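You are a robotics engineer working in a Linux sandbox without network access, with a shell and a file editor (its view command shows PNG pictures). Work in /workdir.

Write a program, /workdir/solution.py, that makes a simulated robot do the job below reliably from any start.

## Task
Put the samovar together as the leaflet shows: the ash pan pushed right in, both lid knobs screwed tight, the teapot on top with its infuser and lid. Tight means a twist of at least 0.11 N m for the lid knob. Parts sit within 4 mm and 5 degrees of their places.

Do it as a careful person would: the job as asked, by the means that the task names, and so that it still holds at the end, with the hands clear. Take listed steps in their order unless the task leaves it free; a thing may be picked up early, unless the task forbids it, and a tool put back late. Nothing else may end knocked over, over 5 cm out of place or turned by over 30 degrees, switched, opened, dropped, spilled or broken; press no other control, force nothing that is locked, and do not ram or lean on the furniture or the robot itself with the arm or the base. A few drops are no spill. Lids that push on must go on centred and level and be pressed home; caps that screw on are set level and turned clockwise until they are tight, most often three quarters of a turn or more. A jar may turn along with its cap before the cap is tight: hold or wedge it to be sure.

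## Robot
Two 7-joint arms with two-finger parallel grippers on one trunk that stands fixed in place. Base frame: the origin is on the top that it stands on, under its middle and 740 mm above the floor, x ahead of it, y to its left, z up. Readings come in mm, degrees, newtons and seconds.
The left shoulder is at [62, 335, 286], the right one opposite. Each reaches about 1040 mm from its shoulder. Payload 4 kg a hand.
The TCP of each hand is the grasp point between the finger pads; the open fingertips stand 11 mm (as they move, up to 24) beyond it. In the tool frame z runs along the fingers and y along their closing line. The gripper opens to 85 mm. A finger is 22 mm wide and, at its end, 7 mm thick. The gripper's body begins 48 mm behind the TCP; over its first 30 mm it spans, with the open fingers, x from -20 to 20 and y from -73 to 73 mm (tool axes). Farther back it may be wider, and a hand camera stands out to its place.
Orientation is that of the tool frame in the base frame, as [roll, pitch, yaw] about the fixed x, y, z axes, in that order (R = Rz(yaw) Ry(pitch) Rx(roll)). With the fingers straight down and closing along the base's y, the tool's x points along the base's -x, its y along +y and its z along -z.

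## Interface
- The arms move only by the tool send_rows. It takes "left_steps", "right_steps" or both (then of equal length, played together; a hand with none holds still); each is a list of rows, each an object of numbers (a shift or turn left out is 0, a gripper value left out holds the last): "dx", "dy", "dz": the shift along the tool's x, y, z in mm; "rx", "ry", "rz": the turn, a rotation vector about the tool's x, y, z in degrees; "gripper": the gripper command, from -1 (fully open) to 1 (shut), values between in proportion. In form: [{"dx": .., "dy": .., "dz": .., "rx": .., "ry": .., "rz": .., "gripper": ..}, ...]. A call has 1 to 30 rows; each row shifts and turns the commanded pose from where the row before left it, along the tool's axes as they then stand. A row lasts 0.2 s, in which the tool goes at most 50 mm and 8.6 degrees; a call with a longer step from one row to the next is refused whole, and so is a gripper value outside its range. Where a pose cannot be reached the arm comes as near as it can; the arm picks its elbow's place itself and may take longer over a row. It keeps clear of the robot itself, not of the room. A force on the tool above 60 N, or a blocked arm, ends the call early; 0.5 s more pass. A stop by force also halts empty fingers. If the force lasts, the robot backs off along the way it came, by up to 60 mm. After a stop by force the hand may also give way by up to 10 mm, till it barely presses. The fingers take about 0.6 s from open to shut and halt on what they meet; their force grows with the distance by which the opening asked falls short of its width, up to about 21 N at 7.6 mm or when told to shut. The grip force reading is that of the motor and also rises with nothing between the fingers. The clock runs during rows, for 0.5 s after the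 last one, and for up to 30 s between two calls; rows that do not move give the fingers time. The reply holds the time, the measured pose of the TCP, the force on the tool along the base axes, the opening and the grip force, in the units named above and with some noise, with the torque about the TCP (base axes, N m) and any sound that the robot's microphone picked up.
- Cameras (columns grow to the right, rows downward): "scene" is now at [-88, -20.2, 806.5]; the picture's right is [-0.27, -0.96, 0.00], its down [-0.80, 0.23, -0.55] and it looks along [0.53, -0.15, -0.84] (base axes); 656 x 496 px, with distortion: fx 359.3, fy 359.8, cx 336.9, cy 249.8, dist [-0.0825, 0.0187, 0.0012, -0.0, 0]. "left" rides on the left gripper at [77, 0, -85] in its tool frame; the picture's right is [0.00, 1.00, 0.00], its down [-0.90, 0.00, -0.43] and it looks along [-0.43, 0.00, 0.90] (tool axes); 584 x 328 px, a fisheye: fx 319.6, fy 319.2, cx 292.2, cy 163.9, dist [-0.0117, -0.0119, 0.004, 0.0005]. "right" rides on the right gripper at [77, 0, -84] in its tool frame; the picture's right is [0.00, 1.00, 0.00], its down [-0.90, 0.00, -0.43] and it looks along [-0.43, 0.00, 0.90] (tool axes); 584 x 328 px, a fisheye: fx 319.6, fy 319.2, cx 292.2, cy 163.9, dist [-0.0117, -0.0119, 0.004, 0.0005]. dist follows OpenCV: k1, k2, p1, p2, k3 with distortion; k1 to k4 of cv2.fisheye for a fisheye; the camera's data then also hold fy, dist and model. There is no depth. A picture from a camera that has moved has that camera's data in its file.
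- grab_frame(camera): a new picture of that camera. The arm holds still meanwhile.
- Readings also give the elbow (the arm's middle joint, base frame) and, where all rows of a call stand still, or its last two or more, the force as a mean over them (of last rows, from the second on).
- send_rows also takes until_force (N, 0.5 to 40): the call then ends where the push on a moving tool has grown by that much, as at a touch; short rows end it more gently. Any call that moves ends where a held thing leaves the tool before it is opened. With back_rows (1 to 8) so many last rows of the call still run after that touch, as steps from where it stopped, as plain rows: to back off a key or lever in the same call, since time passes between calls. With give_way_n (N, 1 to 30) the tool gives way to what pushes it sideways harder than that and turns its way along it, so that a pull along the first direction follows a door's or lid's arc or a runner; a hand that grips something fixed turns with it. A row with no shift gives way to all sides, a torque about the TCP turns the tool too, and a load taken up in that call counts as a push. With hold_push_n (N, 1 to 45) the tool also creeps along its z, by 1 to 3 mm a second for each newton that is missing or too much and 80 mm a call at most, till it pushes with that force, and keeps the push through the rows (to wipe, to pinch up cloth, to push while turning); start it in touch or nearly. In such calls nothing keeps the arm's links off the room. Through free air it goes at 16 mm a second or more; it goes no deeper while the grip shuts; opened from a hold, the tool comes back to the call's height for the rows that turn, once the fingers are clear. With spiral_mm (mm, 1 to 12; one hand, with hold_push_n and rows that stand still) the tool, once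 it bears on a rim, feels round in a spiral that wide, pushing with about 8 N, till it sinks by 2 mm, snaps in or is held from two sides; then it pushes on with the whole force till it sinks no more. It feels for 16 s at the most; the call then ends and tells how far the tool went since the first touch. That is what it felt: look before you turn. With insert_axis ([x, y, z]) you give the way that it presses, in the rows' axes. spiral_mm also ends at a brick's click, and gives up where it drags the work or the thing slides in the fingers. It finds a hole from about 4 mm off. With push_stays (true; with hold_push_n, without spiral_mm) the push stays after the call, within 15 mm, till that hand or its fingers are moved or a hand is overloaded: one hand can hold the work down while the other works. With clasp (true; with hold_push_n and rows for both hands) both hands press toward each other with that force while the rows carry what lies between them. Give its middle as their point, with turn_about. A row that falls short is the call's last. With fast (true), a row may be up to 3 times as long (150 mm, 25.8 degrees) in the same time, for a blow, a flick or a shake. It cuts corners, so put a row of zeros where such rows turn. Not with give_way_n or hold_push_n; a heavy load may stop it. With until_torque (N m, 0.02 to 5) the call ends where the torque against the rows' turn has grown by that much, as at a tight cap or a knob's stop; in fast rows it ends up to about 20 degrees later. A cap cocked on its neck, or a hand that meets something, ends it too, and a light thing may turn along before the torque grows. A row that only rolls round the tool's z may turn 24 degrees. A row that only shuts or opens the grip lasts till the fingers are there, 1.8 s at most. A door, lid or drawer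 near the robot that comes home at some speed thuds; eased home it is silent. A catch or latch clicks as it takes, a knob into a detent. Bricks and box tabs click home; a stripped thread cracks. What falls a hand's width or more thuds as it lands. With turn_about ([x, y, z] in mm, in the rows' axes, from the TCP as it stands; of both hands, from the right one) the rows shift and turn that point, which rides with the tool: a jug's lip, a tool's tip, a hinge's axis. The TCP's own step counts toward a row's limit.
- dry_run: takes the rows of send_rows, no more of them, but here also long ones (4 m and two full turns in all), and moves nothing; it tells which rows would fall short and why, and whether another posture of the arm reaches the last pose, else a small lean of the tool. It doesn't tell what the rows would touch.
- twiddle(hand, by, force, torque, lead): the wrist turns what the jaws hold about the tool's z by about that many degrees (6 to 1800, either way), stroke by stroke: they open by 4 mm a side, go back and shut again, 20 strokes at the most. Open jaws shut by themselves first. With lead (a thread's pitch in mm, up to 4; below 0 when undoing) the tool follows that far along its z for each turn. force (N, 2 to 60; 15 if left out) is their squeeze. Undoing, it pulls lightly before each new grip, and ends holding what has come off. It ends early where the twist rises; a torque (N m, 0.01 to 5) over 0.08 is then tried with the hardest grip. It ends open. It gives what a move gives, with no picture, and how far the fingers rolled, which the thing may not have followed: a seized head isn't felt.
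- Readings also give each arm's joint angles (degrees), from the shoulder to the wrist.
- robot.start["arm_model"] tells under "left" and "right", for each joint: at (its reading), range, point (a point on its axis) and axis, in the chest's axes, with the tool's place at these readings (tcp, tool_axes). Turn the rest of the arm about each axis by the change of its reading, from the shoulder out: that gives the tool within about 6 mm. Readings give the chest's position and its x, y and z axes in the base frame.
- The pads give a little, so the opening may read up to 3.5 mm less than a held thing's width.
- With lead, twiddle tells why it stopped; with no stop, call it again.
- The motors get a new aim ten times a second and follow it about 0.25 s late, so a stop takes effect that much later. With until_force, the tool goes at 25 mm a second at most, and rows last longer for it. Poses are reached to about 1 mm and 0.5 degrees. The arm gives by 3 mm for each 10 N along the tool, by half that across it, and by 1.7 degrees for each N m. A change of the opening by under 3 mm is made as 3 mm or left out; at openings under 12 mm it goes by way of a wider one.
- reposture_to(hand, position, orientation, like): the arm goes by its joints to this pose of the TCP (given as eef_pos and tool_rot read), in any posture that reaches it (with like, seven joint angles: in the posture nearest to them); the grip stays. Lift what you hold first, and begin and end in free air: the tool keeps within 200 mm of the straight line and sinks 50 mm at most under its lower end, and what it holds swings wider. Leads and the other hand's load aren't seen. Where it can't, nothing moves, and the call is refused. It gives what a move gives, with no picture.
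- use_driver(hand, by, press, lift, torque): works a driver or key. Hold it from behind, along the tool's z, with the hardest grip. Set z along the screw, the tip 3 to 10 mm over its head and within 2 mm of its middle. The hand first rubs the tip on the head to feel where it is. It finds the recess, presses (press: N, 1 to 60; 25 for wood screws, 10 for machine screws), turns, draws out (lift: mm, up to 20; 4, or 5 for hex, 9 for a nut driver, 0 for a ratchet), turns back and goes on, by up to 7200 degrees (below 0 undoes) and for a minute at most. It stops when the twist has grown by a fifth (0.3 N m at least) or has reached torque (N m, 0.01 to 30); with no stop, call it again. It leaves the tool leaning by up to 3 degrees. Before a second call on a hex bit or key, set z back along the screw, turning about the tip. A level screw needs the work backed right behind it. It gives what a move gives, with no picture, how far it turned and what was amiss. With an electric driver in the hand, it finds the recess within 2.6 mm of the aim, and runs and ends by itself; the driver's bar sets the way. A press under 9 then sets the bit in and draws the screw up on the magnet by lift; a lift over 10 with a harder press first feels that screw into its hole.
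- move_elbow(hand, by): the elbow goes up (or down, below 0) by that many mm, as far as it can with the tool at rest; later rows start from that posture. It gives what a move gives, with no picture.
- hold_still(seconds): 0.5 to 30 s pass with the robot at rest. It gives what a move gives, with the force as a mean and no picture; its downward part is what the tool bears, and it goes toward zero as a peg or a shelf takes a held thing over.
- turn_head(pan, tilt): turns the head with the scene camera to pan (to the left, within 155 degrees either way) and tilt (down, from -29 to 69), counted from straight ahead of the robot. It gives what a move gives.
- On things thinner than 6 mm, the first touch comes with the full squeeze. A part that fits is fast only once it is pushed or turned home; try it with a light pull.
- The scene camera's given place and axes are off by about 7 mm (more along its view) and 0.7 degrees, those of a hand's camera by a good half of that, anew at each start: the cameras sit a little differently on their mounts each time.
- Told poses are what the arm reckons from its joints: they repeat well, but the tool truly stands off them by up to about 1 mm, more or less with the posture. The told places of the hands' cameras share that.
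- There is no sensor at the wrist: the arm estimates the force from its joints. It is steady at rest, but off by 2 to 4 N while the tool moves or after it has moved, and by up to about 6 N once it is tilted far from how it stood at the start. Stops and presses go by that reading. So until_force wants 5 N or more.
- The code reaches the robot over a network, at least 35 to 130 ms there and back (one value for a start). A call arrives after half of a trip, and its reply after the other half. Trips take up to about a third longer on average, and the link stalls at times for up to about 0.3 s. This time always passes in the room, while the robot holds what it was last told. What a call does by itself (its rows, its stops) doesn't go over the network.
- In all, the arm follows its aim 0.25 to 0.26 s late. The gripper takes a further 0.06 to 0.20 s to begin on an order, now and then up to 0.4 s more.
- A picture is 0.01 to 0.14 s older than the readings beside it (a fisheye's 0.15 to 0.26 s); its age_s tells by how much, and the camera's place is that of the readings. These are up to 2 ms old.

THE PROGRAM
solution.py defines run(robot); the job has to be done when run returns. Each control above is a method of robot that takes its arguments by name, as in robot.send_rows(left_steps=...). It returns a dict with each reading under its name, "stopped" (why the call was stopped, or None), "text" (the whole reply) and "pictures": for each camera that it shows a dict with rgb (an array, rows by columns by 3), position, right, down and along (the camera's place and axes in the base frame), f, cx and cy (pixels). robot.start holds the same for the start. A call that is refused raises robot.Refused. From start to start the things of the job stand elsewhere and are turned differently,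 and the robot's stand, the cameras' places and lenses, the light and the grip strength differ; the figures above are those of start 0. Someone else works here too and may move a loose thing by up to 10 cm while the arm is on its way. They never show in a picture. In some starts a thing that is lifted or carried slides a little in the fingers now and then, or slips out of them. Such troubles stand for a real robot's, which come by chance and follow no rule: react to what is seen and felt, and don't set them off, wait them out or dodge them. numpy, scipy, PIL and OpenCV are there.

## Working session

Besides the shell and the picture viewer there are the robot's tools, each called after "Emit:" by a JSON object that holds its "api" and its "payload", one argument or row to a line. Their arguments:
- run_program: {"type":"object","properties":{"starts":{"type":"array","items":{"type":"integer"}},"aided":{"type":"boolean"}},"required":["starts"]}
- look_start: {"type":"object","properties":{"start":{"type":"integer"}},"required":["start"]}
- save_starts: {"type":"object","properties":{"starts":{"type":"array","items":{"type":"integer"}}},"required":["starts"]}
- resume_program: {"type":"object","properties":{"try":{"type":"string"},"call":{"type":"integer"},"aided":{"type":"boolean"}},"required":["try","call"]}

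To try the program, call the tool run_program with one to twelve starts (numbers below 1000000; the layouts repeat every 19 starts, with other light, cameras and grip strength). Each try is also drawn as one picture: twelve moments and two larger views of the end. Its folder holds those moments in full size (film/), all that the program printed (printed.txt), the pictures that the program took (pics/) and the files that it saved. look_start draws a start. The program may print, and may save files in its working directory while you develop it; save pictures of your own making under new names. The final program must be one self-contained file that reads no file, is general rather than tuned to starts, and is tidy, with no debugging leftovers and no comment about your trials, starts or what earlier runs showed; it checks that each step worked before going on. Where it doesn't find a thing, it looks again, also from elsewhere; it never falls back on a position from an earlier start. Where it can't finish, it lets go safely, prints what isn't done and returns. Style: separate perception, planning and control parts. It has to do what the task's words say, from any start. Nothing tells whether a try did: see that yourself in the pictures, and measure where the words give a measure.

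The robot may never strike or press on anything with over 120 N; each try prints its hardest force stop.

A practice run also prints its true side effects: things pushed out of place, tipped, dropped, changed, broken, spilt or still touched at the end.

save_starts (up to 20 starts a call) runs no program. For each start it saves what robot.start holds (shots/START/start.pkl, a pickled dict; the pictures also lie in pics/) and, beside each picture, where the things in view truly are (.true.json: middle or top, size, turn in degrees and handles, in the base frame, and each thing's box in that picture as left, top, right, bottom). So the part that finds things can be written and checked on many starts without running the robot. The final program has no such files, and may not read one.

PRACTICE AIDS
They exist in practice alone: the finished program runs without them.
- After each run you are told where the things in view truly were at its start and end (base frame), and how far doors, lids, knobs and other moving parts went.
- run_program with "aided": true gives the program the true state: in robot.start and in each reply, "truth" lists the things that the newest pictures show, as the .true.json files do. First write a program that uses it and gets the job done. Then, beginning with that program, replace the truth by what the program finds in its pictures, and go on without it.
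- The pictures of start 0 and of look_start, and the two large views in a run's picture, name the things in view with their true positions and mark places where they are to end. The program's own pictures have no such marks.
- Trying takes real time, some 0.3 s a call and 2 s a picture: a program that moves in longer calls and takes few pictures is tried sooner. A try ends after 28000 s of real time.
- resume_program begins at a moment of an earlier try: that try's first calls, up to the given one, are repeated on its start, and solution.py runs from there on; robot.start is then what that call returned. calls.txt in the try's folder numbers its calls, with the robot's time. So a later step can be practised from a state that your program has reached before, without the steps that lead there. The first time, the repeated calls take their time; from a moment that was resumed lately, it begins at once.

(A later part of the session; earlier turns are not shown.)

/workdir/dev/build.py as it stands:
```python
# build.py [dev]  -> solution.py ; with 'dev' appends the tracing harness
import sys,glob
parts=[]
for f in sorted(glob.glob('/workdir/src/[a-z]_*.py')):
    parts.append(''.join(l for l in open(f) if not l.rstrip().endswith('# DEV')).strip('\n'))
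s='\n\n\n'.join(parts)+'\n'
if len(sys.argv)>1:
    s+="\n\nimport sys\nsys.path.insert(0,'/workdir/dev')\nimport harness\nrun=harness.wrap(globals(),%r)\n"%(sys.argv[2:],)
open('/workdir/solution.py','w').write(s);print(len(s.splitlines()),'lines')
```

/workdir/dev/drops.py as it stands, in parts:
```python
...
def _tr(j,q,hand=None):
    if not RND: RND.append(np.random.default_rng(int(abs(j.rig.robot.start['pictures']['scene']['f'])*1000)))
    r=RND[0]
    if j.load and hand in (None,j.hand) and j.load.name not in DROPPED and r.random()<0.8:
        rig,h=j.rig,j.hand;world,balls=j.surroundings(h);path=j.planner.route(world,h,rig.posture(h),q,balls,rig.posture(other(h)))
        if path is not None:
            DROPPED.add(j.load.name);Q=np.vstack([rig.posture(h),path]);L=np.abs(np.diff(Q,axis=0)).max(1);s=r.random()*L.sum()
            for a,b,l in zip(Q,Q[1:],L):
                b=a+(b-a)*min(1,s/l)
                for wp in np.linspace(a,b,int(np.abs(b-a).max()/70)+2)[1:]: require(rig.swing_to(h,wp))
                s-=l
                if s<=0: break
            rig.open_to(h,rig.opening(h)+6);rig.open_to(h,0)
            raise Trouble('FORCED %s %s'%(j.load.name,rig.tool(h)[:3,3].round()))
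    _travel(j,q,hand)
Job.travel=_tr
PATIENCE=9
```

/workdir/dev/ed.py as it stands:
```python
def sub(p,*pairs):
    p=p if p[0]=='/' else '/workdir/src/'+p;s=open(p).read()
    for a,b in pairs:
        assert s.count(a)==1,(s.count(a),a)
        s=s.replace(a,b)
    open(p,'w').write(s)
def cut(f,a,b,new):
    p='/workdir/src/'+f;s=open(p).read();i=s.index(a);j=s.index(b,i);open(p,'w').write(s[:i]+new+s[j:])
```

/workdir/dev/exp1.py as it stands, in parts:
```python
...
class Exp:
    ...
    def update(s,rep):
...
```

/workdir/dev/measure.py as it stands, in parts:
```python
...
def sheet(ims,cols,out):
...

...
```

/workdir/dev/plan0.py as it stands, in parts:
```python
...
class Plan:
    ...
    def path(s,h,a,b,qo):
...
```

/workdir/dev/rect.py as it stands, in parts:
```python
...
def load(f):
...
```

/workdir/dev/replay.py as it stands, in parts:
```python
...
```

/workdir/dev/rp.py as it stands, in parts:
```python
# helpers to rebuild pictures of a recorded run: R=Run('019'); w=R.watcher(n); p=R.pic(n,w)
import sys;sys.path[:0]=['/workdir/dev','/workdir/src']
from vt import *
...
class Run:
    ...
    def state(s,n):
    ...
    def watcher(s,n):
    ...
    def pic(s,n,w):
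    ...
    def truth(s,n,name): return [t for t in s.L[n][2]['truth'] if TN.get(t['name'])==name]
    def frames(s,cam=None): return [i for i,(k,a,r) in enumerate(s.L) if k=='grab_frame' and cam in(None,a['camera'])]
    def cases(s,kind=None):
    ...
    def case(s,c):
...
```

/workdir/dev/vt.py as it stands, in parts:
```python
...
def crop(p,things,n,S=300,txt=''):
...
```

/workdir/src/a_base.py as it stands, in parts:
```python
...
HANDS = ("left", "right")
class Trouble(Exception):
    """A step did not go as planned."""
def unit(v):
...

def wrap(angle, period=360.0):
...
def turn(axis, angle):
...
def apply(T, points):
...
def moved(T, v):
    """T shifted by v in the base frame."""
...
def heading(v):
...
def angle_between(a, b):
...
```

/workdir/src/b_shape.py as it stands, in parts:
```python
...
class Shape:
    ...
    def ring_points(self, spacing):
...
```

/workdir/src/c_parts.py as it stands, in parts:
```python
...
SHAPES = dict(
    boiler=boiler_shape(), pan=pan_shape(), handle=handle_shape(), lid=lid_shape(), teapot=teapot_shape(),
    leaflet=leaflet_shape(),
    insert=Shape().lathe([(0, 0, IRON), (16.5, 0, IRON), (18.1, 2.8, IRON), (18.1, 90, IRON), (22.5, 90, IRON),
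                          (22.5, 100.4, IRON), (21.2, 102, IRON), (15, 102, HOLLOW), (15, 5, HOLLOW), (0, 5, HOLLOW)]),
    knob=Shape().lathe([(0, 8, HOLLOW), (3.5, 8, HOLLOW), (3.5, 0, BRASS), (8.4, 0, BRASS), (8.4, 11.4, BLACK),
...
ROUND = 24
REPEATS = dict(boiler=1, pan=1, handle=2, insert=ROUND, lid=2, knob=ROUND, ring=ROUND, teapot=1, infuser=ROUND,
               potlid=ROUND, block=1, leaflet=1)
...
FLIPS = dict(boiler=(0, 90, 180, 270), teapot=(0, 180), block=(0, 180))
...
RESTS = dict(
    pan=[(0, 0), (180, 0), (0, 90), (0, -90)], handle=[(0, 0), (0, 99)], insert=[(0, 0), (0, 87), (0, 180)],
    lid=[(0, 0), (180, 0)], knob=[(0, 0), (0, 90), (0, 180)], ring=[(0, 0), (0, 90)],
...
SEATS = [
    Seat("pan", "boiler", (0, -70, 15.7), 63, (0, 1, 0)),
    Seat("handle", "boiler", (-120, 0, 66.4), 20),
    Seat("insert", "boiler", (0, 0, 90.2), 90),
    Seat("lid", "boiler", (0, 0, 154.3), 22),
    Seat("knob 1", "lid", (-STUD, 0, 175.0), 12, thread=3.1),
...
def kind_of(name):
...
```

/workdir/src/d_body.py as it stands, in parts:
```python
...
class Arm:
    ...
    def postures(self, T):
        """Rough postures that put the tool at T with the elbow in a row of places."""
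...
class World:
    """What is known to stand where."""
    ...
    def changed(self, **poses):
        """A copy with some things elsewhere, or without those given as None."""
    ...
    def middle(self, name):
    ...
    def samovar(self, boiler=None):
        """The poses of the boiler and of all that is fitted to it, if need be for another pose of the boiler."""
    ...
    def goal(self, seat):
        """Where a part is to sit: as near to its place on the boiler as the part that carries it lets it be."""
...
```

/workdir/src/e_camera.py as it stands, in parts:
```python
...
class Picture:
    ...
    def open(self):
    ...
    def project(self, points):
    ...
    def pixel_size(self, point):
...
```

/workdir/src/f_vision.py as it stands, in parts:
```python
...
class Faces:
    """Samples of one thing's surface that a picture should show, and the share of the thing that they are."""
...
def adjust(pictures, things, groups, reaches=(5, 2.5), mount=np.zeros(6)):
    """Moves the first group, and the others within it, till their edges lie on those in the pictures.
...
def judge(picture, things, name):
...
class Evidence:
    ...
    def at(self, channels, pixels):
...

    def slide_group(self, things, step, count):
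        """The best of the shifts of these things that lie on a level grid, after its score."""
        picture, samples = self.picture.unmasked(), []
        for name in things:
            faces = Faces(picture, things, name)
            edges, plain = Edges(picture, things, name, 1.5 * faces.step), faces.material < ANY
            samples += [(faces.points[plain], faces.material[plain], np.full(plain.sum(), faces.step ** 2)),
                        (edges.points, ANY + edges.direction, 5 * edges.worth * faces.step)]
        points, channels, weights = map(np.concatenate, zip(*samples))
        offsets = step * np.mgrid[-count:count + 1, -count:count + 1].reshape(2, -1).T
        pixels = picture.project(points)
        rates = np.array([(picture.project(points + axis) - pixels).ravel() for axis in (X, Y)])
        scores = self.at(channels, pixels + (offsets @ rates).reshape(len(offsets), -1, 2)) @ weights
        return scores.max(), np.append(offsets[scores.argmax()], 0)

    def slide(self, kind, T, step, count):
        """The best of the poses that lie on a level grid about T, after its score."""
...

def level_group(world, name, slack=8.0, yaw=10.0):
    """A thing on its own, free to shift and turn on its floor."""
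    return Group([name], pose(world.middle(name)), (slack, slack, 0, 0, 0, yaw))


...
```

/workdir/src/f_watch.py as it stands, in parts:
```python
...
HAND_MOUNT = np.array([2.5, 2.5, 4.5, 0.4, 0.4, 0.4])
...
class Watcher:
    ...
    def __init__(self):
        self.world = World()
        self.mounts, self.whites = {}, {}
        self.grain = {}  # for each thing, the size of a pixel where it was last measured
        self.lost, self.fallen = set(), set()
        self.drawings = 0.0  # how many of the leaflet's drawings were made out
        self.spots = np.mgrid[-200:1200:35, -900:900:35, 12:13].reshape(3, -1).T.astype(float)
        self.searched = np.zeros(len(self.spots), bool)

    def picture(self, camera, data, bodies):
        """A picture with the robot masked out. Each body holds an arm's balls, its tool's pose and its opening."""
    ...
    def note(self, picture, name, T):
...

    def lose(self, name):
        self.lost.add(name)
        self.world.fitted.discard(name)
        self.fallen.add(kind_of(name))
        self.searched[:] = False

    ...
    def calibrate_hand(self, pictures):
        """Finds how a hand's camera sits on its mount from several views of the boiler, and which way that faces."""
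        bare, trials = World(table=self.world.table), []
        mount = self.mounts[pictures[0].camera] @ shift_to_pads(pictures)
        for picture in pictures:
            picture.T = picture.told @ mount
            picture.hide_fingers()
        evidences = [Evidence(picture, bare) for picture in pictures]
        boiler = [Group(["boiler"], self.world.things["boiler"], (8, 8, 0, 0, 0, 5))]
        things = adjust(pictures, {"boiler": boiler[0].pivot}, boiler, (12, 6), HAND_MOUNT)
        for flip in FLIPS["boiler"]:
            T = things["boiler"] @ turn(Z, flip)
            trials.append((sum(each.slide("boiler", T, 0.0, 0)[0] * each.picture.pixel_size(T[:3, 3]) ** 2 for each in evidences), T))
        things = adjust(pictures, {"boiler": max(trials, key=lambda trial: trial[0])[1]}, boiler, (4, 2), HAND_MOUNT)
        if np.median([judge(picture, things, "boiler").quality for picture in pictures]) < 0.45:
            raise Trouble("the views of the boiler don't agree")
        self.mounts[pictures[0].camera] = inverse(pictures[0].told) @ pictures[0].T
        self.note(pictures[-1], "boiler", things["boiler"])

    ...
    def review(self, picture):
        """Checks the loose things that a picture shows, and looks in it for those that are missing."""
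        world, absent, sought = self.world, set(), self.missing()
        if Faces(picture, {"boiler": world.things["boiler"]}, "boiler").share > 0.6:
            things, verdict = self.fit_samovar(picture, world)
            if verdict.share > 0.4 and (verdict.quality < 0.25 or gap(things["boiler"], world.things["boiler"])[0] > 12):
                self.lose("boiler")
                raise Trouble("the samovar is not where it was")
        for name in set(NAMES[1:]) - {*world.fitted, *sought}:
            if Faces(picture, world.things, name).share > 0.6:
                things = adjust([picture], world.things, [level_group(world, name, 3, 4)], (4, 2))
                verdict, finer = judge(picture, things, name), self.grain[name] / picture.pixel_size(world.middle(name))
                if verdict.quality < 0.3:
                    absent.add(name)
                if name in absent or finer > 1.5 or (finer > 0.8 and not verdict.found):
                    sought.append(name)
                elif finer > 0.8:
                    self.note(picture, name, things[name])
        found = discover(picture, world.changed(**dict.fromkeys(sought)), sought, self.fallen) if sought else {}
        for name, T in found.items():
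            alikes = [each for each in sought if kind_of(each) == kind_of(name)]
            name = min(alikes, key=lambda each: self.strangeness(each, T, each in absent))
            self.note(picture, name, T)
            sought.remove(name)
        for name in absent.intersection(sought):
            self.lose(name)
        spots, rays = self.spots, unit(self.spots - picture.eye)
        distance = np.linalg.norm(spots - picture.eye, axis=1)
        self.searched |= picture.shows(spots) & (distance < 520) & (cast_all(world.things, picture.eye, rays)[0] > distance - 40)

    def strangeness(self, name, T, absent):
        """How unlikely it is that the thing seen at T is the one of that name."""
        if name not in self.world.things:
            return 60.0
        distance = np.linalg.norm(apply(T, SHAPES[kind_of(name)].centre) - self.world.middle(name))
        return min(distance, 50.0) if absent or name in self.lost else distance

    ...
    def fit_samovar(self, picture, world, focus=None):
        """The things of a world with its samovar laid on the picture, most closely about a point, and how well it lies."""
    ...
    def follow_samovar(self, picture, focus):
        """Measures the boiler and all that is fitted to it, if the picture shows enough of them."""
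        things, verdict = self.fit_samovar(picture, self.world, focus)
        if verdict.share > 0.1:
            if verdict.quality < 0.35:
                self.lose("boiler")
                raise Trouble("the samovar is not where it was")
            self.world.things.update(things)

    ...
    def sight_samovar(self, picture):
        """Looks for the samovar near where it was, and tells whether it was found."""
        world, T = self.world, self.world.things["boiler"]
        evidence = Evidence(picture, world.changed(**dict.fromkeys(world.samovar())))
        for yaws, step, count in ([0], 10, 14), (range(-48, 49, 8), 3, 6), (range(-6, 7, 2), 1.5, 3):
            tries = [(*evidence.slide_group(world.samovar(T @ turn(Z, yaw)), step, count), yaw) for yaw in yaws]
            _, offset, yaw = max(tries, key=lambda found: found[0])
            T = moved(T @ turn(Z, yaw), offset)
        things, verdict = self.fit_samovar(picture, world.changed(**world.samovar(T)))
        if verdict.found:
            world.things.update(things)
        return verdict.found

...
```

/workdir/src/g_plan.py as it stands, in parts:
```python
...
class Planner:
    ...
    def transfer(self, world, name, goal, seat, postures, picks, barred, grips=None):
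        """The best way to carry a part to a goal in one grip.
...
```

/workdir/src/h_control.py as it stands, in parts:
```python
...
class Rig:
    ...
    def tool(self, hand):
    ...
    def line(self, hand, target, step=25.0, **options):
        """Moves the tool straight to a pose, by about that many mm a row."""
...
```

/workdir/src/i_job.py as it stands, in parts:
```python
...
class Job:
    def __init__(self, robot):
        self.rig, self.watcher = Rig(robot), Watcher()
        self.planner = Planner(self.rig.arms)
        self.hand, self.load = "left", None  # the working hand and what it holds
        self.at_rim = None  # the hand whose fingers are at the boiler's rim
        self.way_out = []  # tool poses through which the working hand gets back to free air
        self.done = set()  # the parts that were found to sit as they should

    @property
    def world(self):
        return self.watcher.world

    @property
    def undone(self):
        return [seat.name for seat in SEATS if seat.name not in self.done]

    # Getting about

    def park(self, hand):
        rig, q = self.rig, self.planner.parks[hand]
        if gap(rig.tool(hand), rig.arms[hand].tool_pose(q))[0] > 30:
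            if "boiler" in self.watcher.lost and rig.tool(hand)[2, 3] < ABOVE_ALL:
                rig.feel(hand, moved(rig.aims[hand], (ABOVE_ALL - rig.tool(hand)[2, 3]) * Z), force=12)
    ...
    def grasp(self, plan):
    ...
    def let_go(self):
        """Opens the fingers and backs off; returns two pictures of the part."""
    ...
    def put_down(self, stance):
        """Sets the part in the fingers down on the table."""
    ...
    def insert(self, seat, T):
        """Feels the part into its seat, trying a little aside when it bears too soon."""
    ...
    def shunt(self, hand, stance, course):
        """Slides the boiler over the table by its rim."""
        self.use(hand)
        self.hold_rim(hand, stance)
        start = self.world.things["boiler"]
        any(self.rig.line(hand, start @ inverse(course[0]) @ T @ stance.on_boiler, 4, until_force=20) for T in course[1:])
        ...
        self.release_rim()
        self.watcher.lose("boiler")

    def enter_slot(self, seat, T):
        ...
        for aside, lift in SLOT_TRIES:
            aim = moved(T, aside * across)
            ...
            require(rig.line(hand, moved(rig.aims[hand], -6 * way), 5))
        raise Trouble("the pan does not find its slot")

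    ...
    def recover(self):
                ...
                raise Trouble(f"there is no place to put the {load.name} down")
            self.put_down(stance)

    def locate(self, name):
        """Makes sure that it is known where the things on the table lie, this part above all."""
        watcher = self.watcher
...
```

View /tmp/m.png

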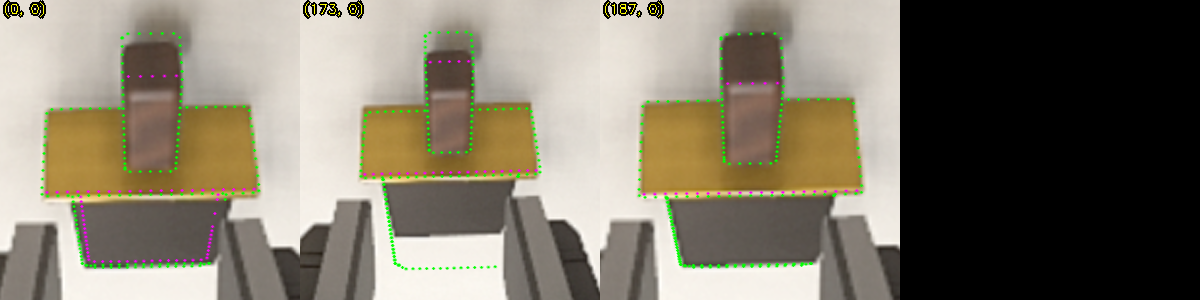

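```bash
cd /workdir; cat > dev/rests.py <<'EOF'
from c_parts import *
from scipy.spatial import ConvexHull
from collections import Counter
COM=dict(pan=[(0,8,11),(0,0,12),(0,18,10),(0,-4,13)],handle=[(0,0,18),(0,0,28)],insert=[(0,0,50)],lid=[(0,0,12)],knob=[(0,0,13),(0,0,18)],ring=[(0,0,16)],teapot=[(1,0,32),(0,0,27)],infuser=[(0,0,25)],potlid=[(0,0,9),(0,0,12)])
r=np.random.default_rng(0)
for k,cs in COM.items():
    for c in cs:
        P=np.vstack([SHAPES[k].ring_points(1.5)[0],SHAPES[k].lines.reshape(-1,3)]) if len(SHAPES[k].rings) else SHAPES[k].hull
        P=P[ConvexHull(P).vertices]-c
        U=unit(r.normal(size=(400,3)))
        for step in np.geomspace(.03,.0005,900):
            p=P[(U@P.T).argmin(1)];g=-(p-U*np.sum(p*U,1)[:,None]);U=unit(U-step*unit(g))
        if REPEATS[k]==ROUND: key=[(0,round(angle_between(u,Z))) for u in U]
        else: key=[(round(np.degrees(np.arctan2(u[1],u[2]))),round(-np.degrees(np.arcsin(u[0])))) for u in U]
        print(k,c,Counter(key).most_common(8))
EOF
dev/py dev/rests.py
```

```text
pan (0, 8, 11) [((0, 0), 158), ((-173, 0), 126), ((-90, 83), 42), ((90, 61), 25), ((-90, -83), 24), ((90, -61), 19), ((-90, 0), 4), ((90, 0), 2)]
pan (0, 0, 12) [((12, 0), 70), ((171, 0), 69), ((-173, 0), 63), ((0, 0), 61), ((-90, -83), 35), ((90, 61), 33), ((-90, 83), 29), ((90, -61), 22)]
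pan (0, 18, 10) [((0, 0), 165), ((-173, 0), 118), ((-90, -83), 60), ((-90, 83), 53), ((-90, 0), 2), ((90, 0), 2)]
pan (0, -4, 13) [((12, 0), 156), ((171, 0), 116), ((90, -61), 63), ((90, 61), 58), ((90, 0), 5), ((-90, 0), 2)]
handle (0, 0, 18) [((-62, 68), 57), ((65, 65), 48), ((-61, -69), 45), ((68, 0), 35), ((18, -79), 31), ((12, 80), 28), ((65, -65), 24), ((-68, 0), 24)]
handle (0, 0, 28) [((-180, -79), 87), ((180, 79), 86), ((180, -79), 84), ((-180, 79), 78), ((68, 0), 16), ((-90, 0), 14), ((-68, 0), 13), ((90, 0), 11)]
insert (0, 0, 50) [((0, 87), 376), ((0, 0), 13), ((0, 180), 11)]
lid (0, 0, 12) [((0, 0), 199), ((-180, 0), 108), ((180, 0), 93)]
knob (0, 0, 13) [((0, 81), 354), ((0, 0), 30), ((0, 180), 16)]
knob (0, 0, 18) [((0, 90), 357), ((0, 180), 29), ((0, 0), 14)]
ring (0, 0, 16) [((0, 90), 188), ((0, 180), 114), ((0, 0), 98)]
teapot (1, 0, 32) [((0, 0), 112), ((117, 27), 53), ((-117, 27), 42), ((59, 32), 42), ((-58, 32), 38), ((101, 32), 29), ((-101, 32), 29), ((180, 0), 29)]
teapot (0, 0, 27) [((0, 0), 123), ((180, 0), 27), ((-180, 0), 15), ((-115, -18), 15), ((115, -18), 14), ((117, 26), 14), ((-116, 26), 13), ((-59, 30), 9)]
infuser (0, 0, 25) [((0, 82), 300), ((0, 180), 62), ((0, 0), 38)]
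potlid (0, 0, 9) [((0, 133), 224), ((0, 0), 169), ((0, 180), 7)]
potlid (0, 0, 12) [((0, 133), 218), ((0, 0), 176), ((0, 180), 6)]
```

```bash
cd /workdir; W=150 dev/l 024_start120 205 222;  W=150 dev/l 024_start121 355 392; W=150 dev/l 024_start121 490 500
```

```text
[211] measure insert [424.5 25.8 51] 1.00/0.80/1.00 1.00/0.86/0.99 <insert [-0.5 0.8 -0] tilt 0.0/0>
[212] LOOK AT [224.73 -101.83 22.79]
[216] Trouble: there is no way to bring the handle to its seat
[217] LOOK AT [224.73 -101.83 22.79]
[221] Trouble: there is no way to bring the handle to its seat
[222] LOOK AT [224.73 -101.83 22.79]
[359] inspect lid off [-0.07 0.59 0 0 0 0.18] 0.89/0.86/0.92 0.96/0.80/0.94 <lid [1.9 1 0] yaw -0.0 tilt 0.0/0>
[360] LOOK AT [498.88 -30.16 10.43]
[366] review right changed ['knob 1 9'] missing []
[366] Trouble: there is no way to bring the knob 1 to its seat
[367] TAKE knob 1 right table [185 -122] lean -20 w 21.14489820049647 cost 59 [16 47 0 81 -26 63 -19] [44 28 0 123 -15 52 -55]
[375] measure knob 1 [499.3 -38.7 11] 1.00/0.58/0.91 1.00/0.51/0.91 <knob 1 [-0.7 0.3 0] tilt 89.0/90>
[390] Trouble: the knob is not where it was
[391] TAKE knob 1 left table [180 -128] lean 90 w 21.4 cost 70 [76 35 0 100 0 46 125] [75 36 0 98 0 46 -45]
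[490] in fingers knob 2 [0.2 0.1 -0.75 0 0 0] 0.89/0.95/0.96 op 22.1 <knob 2 [2.1 0.1 -0.6] tilt 90.1/90>
[497] Trouble: the knob is not where it was
[498] LOOK AT [185 -130 12]
[500] review left changed ['knob 2 7'] missing []
[500] TAKE knob 2 left table [191 -129] lean 45 w 21.4 cost 52 [49 61 0 67 -32 87 -36] [56 59 0 66 -28 92 147]
```

```bash
cd /workdir; W=150 dev/l 024_start120 160 204 | grep -v "LOOK AT"; cat > /tmp/t.py <<'EOF'
from rp import *
ims=[]
R=Run('024_start120')
for c in R.cases('review'):
    if c[1][0] in (190,191,192,193,194,214,216,219):
        w,ps,a=R.case(c);p=ps[0];w.review(p);th=w.world.things
        print(c[1],p.camera,w.lost,w.world.middle('handle'),judge(p,th,'handle'),w.grain['handle'])
        if 'handle' not in w.lost: ims.append(crop(p,th,'handle',250,str(c[1])))
sheet(ims,5)
EOF
dev/py /tmp/t.py | sed 's/np.float..//g'
```

```text
[189] Trouble: the handle is nowhere to be seen
[190] review scene changed ['handle 199'] missing []
[190] TAKE insert left table [425 25] lean 0 w 45 cost 10 [50 25 0 98 0 57 10] [40 29 0 92 0 59 5]
[197] measure insert [347.9 -12.3 51] 1.00/0.91/0.98 1.00/0.85/0.99 <insert [-0.1 0.7 -0] tilt 0.0/0>
[204] in fingers insert [0 -0.24 -0.8 0 0 -0] 0.94/0.86/0.95 op 44.4 <insert [-0.4 -0.2 -0.5] tilt 0.1/0>
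[190] scene set() [ 224.73 -101.83   22.79] Verdict(share=0.42962962962962964, edges=(0.6274566018242972), colours=(0.94032985), area=58.0) 2.62221242954645
[194] left set() [ 224.73 -101.83   22.79] Verdict(share=0.4664246823956443, edges=(0.16747922416219713), colours=(0.78717124), area=(442.48411629565913)) 2.622212429546475
[214] left set() [ 224.73 -101.83   22.79] Verdict(share=0.4233576642335766, edges=(0.10462051135258867), colours=(0.7635665), area=(885.9246341327541)) 2.622212429546475
[216] left set() [ 224.73 -101.83   22.79] Verdict(share=0.43737574552683894, edges=(0.15647545727735626), colours=(0.8216748), area=(869.9307872896923)) 2.622212429546475
[219] left set() [ 224.73 -101.83   22.79] Verdict(share=0.4376417233560091, edges=(0.11695140827816354), colours=(0.8119748), area=(901.4848073585777)) 2.622212429546475
```

View /tmp/m.png

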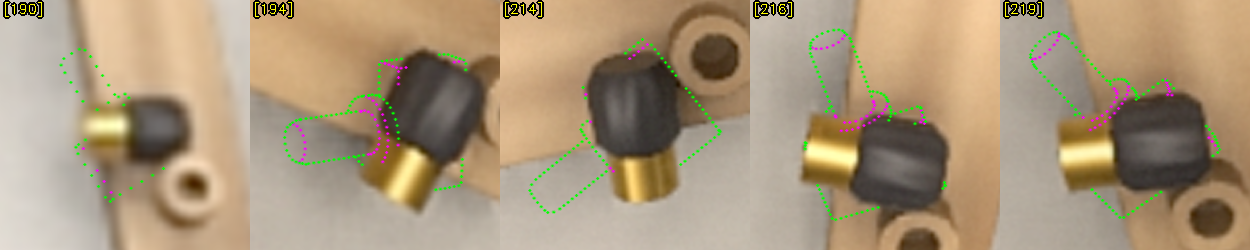

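```bash
cd /workdir; cat > /tmp/e.py <<'EOF'
import sys;sys.path.insert(0,'/workdir/dev')
from ed import *
sub('c_parts.py',("pan=[(0, 0), (180, 0), (0, 90), (0, -90)]","pan=[(0, 0), (187, 0), (-90, 83), (-90, -83)]"))
sub('f_vision.py',
 ('''    def slide_group(self, things, step, count):
        """The best of the shifts of these things that lie on a level grid, after its score."""
        picture, samples''','''    def samples(self, things):
        """Points on the faces and edges of these things, what should show there, and how much that counts."""
        picture, samples'''),
 ('''        points, channels, weights = map(np.concatenate, zip(*samples))
''','''        return map(np.concatenate, zip(*samples))

    def outskirts(self, samovar):
        """The score of what stands out from the boiler's round body."""
        points, channels, weights = self.samples(samovar)
        beyond = np.linalg.norm((points - samovar["boiler"][:3, 3])[:, :2], axis=1) > 76
        return self.at(channels, self.picture.project(points)) @ (weights * beyond)

    def slide_group(self, things, step, count):
        """The best of the shifts of these things that lie on a level grid, after its score."""
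        picture, (points, channels, weights) = self.picture, self.samples(things)
'''),
 ('''def level_group(''','''def best_facing(evidences, world, boiler):
    """The boiler's pose, turned so that its tap and its plinth are where the pictures show them."""
    def score(T):
        return sum(each.outskirts(world.samovar(T)) * each.picture.pixel_size(T[:3, 3]) for each in evidences)

    return max((boiler @ turn(Z, yaw) for yaw in range(0, 360, 4)), key=score)


def level_group('''),
 ('''    @property
    def found(self):''','''    @property
    def refuted(self):
        """Colours count for little where little shows, as that lies in the shade or the glow of what hides the rest."""
        return self.edges * self.colours ** min(1, self.share / 0.6) < 0.35

    @property
    def found(self):'''))
sub('f_watch.py',
 ("bare, trials = World(table=self.world.table), []","bare = World(table=self.world.table)"),
 ('''        for flip in FLIPS["boiler"]:
            T = things["boiler"] @ turn(Z, flip)
            trials.append((sum(each.slide("boiler", T, 0.0, 0)[0] * each.picture.pixel_size(T[:3, 3]) ** 2 for each in evidences), T))
        things = adjust(pictures, {"boiler": max(trials, key=lambda trial: trial[0])[1]}, boiler, (4, 2), HAND_MOUNT)
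''','''        T = best_facing(evidences, bare.changed(**things), things["boiler"])
        things = adjust(pictures, {"boiler": T}, boiler, (6, 4, 2), HAND_MOUNT)
'''),
 ("            if verdict.quality < 0.35:\n                self.lose(\"boiler\")","            if verdict.refuted:\n                self.lose(\"boiler\")"),
 ('''        for yaws, step, count in ([0], 10, 14), (range(-48, 49, 8), 3, 6), (range(-6, 7, 2), 1.5, 3):
            tries = [(*evidence.slide_group(world.samovar(T @ turn(Z, yaw)), step, count), yaw) for yaw in yaws]
            _, offset, yaw = max(tries, key=lambda found: found[0])
            T = moved(T @ turn(Z, yaw), offset)
        things, verdict = self.fit_samovar(picture, world.changed(**world.samovar(T)))
''','''        for step, count in (10, 14), (3, 6), (1.5, 3):
            T = moved(T, evidence.slide_group(world.samovar(T), step, count)[1])
        T = self.fit_samovar(picture, world.changed(**world.samovar(T)))[0]["boiler"]
        things, verdict = self.fit_samovar(picture, world.changed(**world.samovar(best_facing([evidence], world, T))))
'''),
 ('''        self.lost, self.fallen = set(), set()
''','''        self.lost, self.fallen = set(), set()
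        self.vacant = np.empty((0, 3))  # places where a thing was looked for in vain; only a close look may overrule that
'''),
 ('''            if Faces(picture, world.things, name).share > 0.6:
                things = adjust([picture], world.things, [level_group(world, name, 3, 4)], (4, 2))
                verdict, finer = judge(picture, things, name), self.grain[name] / picture.pixel_size(world.middle(name))
''','''            finer = self.grain[name] / picture.pixel_size(world.middle(name))
            if Faces(picture, world.things, name).share > (0.35 if finer > 1.5 else 0.6):
                things = adjust([picture], world.things, [level_group(world, name, 3, 4)], (4, 2))
                verdict = judge(picture, things, name)
'''),
 ('''        for name, T in found.items():
            alikes = [each for each in sought if kind_of(each) == kind_of(name)]
            name = min(alikes, key=lambda each: self.strangeness(each, T, each in absent))
            self.note(picture, name, T)
            sought.remove(name)
        for name in absent.intersection(sought):
            self.lose(name)
''','''        for name, T in found.items():
            middle = apply(T, SHAPES[kind_of(name)].centre)
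            if picture.camera != "scene" or not (cdist([middle], self.vacant) < 20).any():
                alikes = [each for each in sought if kind_of(each) == kind_of(name)]
                name = min(alikes, key=lambda each: self.strangeness(each, middle, each in absent))
                self.note(picture, name, T)
                sought.remove(name)
        for name in absent.intersection(sought):
            self.vacant = np.vstack([self.vacant, world.middle(name)])
            self.lose(name)
'''),
 ('''    def strangeness(self, name, T, absent):
        """How unlikely it is that the thing seen at T is the one of that name."""''','''    def strangeness(self, name, middle, absent):
        """How unlikely it is that the thing seen there is the one of that name."""'''),
 ("np.linalg.norm(apply(T, SHAPES[kind_of(name)].centre) - self.world.middle(name))","np.linalg.norm(middle - self.world.middle(name))"))
sub('i_job.py',
 ('''        raise Trouble("the pan does not find its slot")''','''        self.watcher.lose("boiler")
        raise Trouble("the pan does not find its slot")'''),
 ('''            self.put_down(stance)

    def locate''','''            self.put_down(stance)
            self.watcher.doubt(load.name)

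    def locate'''))
sub('f_watch.py',('''    def lose(self, name):''','''    def doubt(self, name):
        """Has the next close look make out anew which way up a thing lies."""
        self.grain[name] = max(self.grain[name], 1.0)

    def lose(self, name):'''))
EOF
python3 /tmp/e.py; cat > /tmp/t.py <<'EOF'
from rp import *
r=np.random.default_rng(0)
for run in sorted(glob.glob('/workdir/runs/02[124]_*')):
    R=Run(run.split('/')[-1]);out=[]
    for c in list(R.cases('sight_samovar'))[:6]:
        w,ps,a=R.case(c);t=R.truth(c[1][0],'boiler');t0=time.time()
        w.world.things.update(w.world.samovar(moved(w.world.things['boiler']@turn(Z,r.uniform(-180,180)),[*r.normal(0,10,2),0])))
        ok=w.sight_samovar(ps[0]);T=w.world.things['boiler']
        if t: out.append('%s%d:%d %.0f/%.0f'%(ps[0].camera[0],c[1][0],ok,np.linalg.norm(w.world.middle('boiler')[:2]-t[0]['centre'][:2]),wrap(heading(T[:3,0])-t[0]['yaw'])))
    print(run[-12:],out,round(time.time()-t0,1) if out else '')
EOF
dev/py /tmp/t.py
```

```text
/021_start11 [] 
s/021_start3 ['s73:1 2/-1', 'l76:1 1/0'] 0.8
s/021_start4 [] 
s/021_start8 ['s392:1 2/-0', 'r394:1 3/0'] 7.5
s/022_start0 ['s52:1 2/0', 'r55:1 1/1', 's76:1 2/-0', 'r79:1 1/-0'] 0.8
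s/022_start1 [] 
s/022_start5 ['s45:1 1/-0', 'l47:1 1/0', 's67:1 1/-0', 'l69:1 0/0', 's89:1 1/-0', 'l91:1 0/0'] 0.9
s/022_start6 ['s45:1 1/0', 'r48:1 0/0', 's69:1 0/-0', 'l71:1 2/-1'] 0.8
024_start114 ['s49:1 2/-0', 'r52:1 1/-0', 's172:1 1/-0', 'r175:1 1/-0'] 2.5
024_start116 ['s51:1 1/-0', 'l54:1 0/0'] 0.8
024_start119 ['s46:1 0/-0', 'l48:1 1/0', 's69:1 1/-0', 'l71:1 1/0', 's92:1 1/-1', 'l94:1 1/-0'] 0.8
024_start120 ['s49:1 1/-1', 'r52:1 1/-1', 's74:1 1/-1', 'l76:1 1/-0'] 0.8
024_start121 ['s52:1 1/-0', 'r55:1 1/-0', 's69:1 1/0', 'r71:1 1/0', 's217:1 1/0', 'r219:1 1/1'] 2.6
024_start124 ['s80:1 2/0', 'l82:1 2/1', 's103:1 3/-1', 'l105:1 3/0'] 0.9
```

```bash
cd /workdir; cat > /tmp/t.py <<'EOF'
from rp import *
r=np.random.default_rng(0)
for run in sorted(glob.glob('/workdir/runs/024_*')):
    R=Run(run.split('/')[-1]);out=[]
    n0=min(int(re.findall(r'state(\d+)',f)[0]) for f in glob.glob(R.d+'/state*.pkl'))
    for h in HANDS:
        w=R.watcher(n0);ns=[n for n in R.frames(h) if n<n0-1 ]
        k=[i for i in range(len(ns)-3) if ns[i+3]-ns[i]<=6 and ns[i]>3][-1];ns=ns[k:k+4]
        w.mounts.pop(h);ps=[R.pic(n,w) for n in ns];t=R.truth(ns[-1],'boiler');t0=time.time()
        w.world.things['boiler']=moved(w.world.things['boiler']@turn(Z,r.uniform(-180,180)),[*r.normal(0,3,2),0])
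        try: w.calibrate_hand(ps)
        except Trouble as e: out.append(str(e))
        T=w.world.things['boiler'];out.append('%s %.1f/%.1f %.0fs'%(ns[0],np.linalg.norm(w.world.middle('boiler')[:2]-t[0]['centre'][:2]),wrap(heading(T[:3,0])-t[0]['yaw']),time.time()-t0))
    print(run[-12:],out)
EOF
dev/py /tmp/t.py; for s in 114 116 119 121; do grep -h "twiddle\|inspect knob" runs/024_start$s/trace.txt | sed 's/stopped.: .stopped//; s/  */ /g' | cut -c1-330 | tail -3; done
```

```text
024_start114 ['6 0.3/-0.2 4s', '16 1.1/-0.5 4s']
024_start116 ['6 0.8/-0.3 4s', '17 0.3/-0.3 4s']
024_start119 ['6 0.6/-0.5 4s', '16 0.6/-0.7 4s']
024_start120 ['7 0.8/0.3 4s', '19 2.0/0.3 4s']
024_start121 ['6 1.0/-0.2 4s', '18 0.7/-0.5 4s']
024_start124 ['26 1.3/0.6 4s', '36 0.7/0.3 4s']
[381 t811 c90] twiddle [ 320.5 -217.2 214.8] [ 48. 51. -44. 55. 34. 85. 142.] {'stopped': None, 'time_s': 810.6, 'fingers rolled': 1030.0, 'strokes': 6}
[382 t833 c90] twiddle [ 319.2 -215.4 214.7] [ 63. 45. -4. 56. 4. 79. -30.] {'stopped': 'the twist at the wrist rose to the torque asked for', 'time_s': 833.1, 'fingers rolled': 42.0, 'strokes': 2}
[391 t845 c90] inspect knob 2 None off [-0.83 0.01 -0. 0. 0. 0. ] 1.00/0.72/0.62 1.00/0.76/0.58 <knob 2 est-true [ 0.1 0.3 -0.6] yaw - tilt 0.0/0>
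[312 t678 c79] twiddle [341.9 141.7 214.4] [ 75. 38. 29. 73. -18. 73. -148.] {'stopped': None, 'time_s': 678.5, 'fingers rolled': 1030.0, 'strokes': 6}
[313 t701 c79] twiddle [342.4 140.3 214.3] [ 57. 36. -3. 72. 2. 71. -35.] {'stopped': 'the twist at the wrist rose to the torque asked for', 'time_s': 700.7, 'fingers rolled': 43.0, 'strokes': 3}
[322 t714 c79] inspect knob 2 None off [ 0.76 0. 0. -0. -0. -0. ] 1.00/0.80/0.58 1.00/0.76/0.53 <knob 2 est-true [-0.9 0.7 -0.6] yaw - tilt 0.0/0>
[331 t710 c67] twiddle [424.8 -36.3 216.8] [ 17. 42. -52. 78. 33. 75. 134.] {'stopped': None, 'time_s': 709.5, 'fingers rolled': 1030.0, 'strokes': 6}
[332 t731 c67] twiddle [422. -36.4 216.8] [ 33. 33. -20. 80. 12. 68. 22.] {'stopped': 'the twist at the wrist rose to the torque asked for', 'time_s': 731.3, 'fingers rolled': 41.0, 'strokes': 3}
[341 t739 c67] inspect knob 2 None off [ 0.02 -0. -0. -0. -0. 0. ] 1.00/0.58/0.83 1.00/0.85/0.79 <knob 2 est-true [ 0.1 0.1 -0.6] yaw - tilt 0.0/0>
[545 t1083 c153] twiddle [411.5 -23. 215.9] [ 14. 41. -55. 83. 34. 74. 134.] {'stopped': None, 'time_s': 1082.8, 'fingers rolled': 1030.0, 'strokes': 6}
[546 t1096 c153] twiddle [409.9 -22.3 215.9] [ 16. 39. -51. 83. 30. 72. 120.] {'stopped': 'the twist at the wrist rose to the torque asked for', 'time_s': 1095.8, 'fingers rolled': 41.0, 'strokes': 2}
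[555 t1106 c154] inspect knob 2 None off [-0.22 -0. -0. -0. 0. -0. ] 1.00/0.75/0.63 1.00/0.81/0.54 <knob 2 est-true [ 1.8 0.6 -0.6] yaw - tilt 0.0/0>
```

```bash
cd /workdir; python3 - <<'EOF'
s=open('dev/drops.py').read()
s=s.replace("and r.random()<0.8:","and (r.random()<(0.25 if j.load.name in('pan','handle','knob 1','knob 2') else 0.75) or DROPPED.add(j.load.name)):").replace("PATIENCE=9","PATIENCE=11")
open('dev/drops.py','w').write(s)
open('dev/torq.py','w').write('''
_adv=Job.advance;TQ=[]
def _a(j,seat):
    if seat.name=='ring' and not TQ:
        TQ.append(1)
        for s in SEATS[4:6]:
            plan=j.planner.transfer(j.world,s.name,j.world.goal(s),s,j.rig.postures(),{},set());j.grasp(plan);rig,h=j.rig,j.hand;L=[]
            def rd():
                t=min((t for t in rig.reading['truth'] if t['name']=='lid knob'),key=lambda t:np.linalg.norm(t['centre']-rig.tool(h)[:3,3]));L.append((rig.reading[h+'_wrist_torque'][2],t['yaw']))
            rd()
            for k in range(10):
                rig.line(h,rig.aims[h]@turn(Z,1.5));rd()
                if abs(L[-1][0]-L[0][0])>0.22: break
            P('TORQUE',L);j.world.fitted.add(s.name);j.let_go()
    _adv(j,seat)
Job.advance=_a
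''')
EOF
python3 dev/build.py dev /workdir/dev/drops.py /workdir/dev/torq.py; rm -rf runs/*/pics; df -h /workdir | tail -1
```

```text
2654 lines
/dev/vda        252G  3.1G   79G   4% /
```

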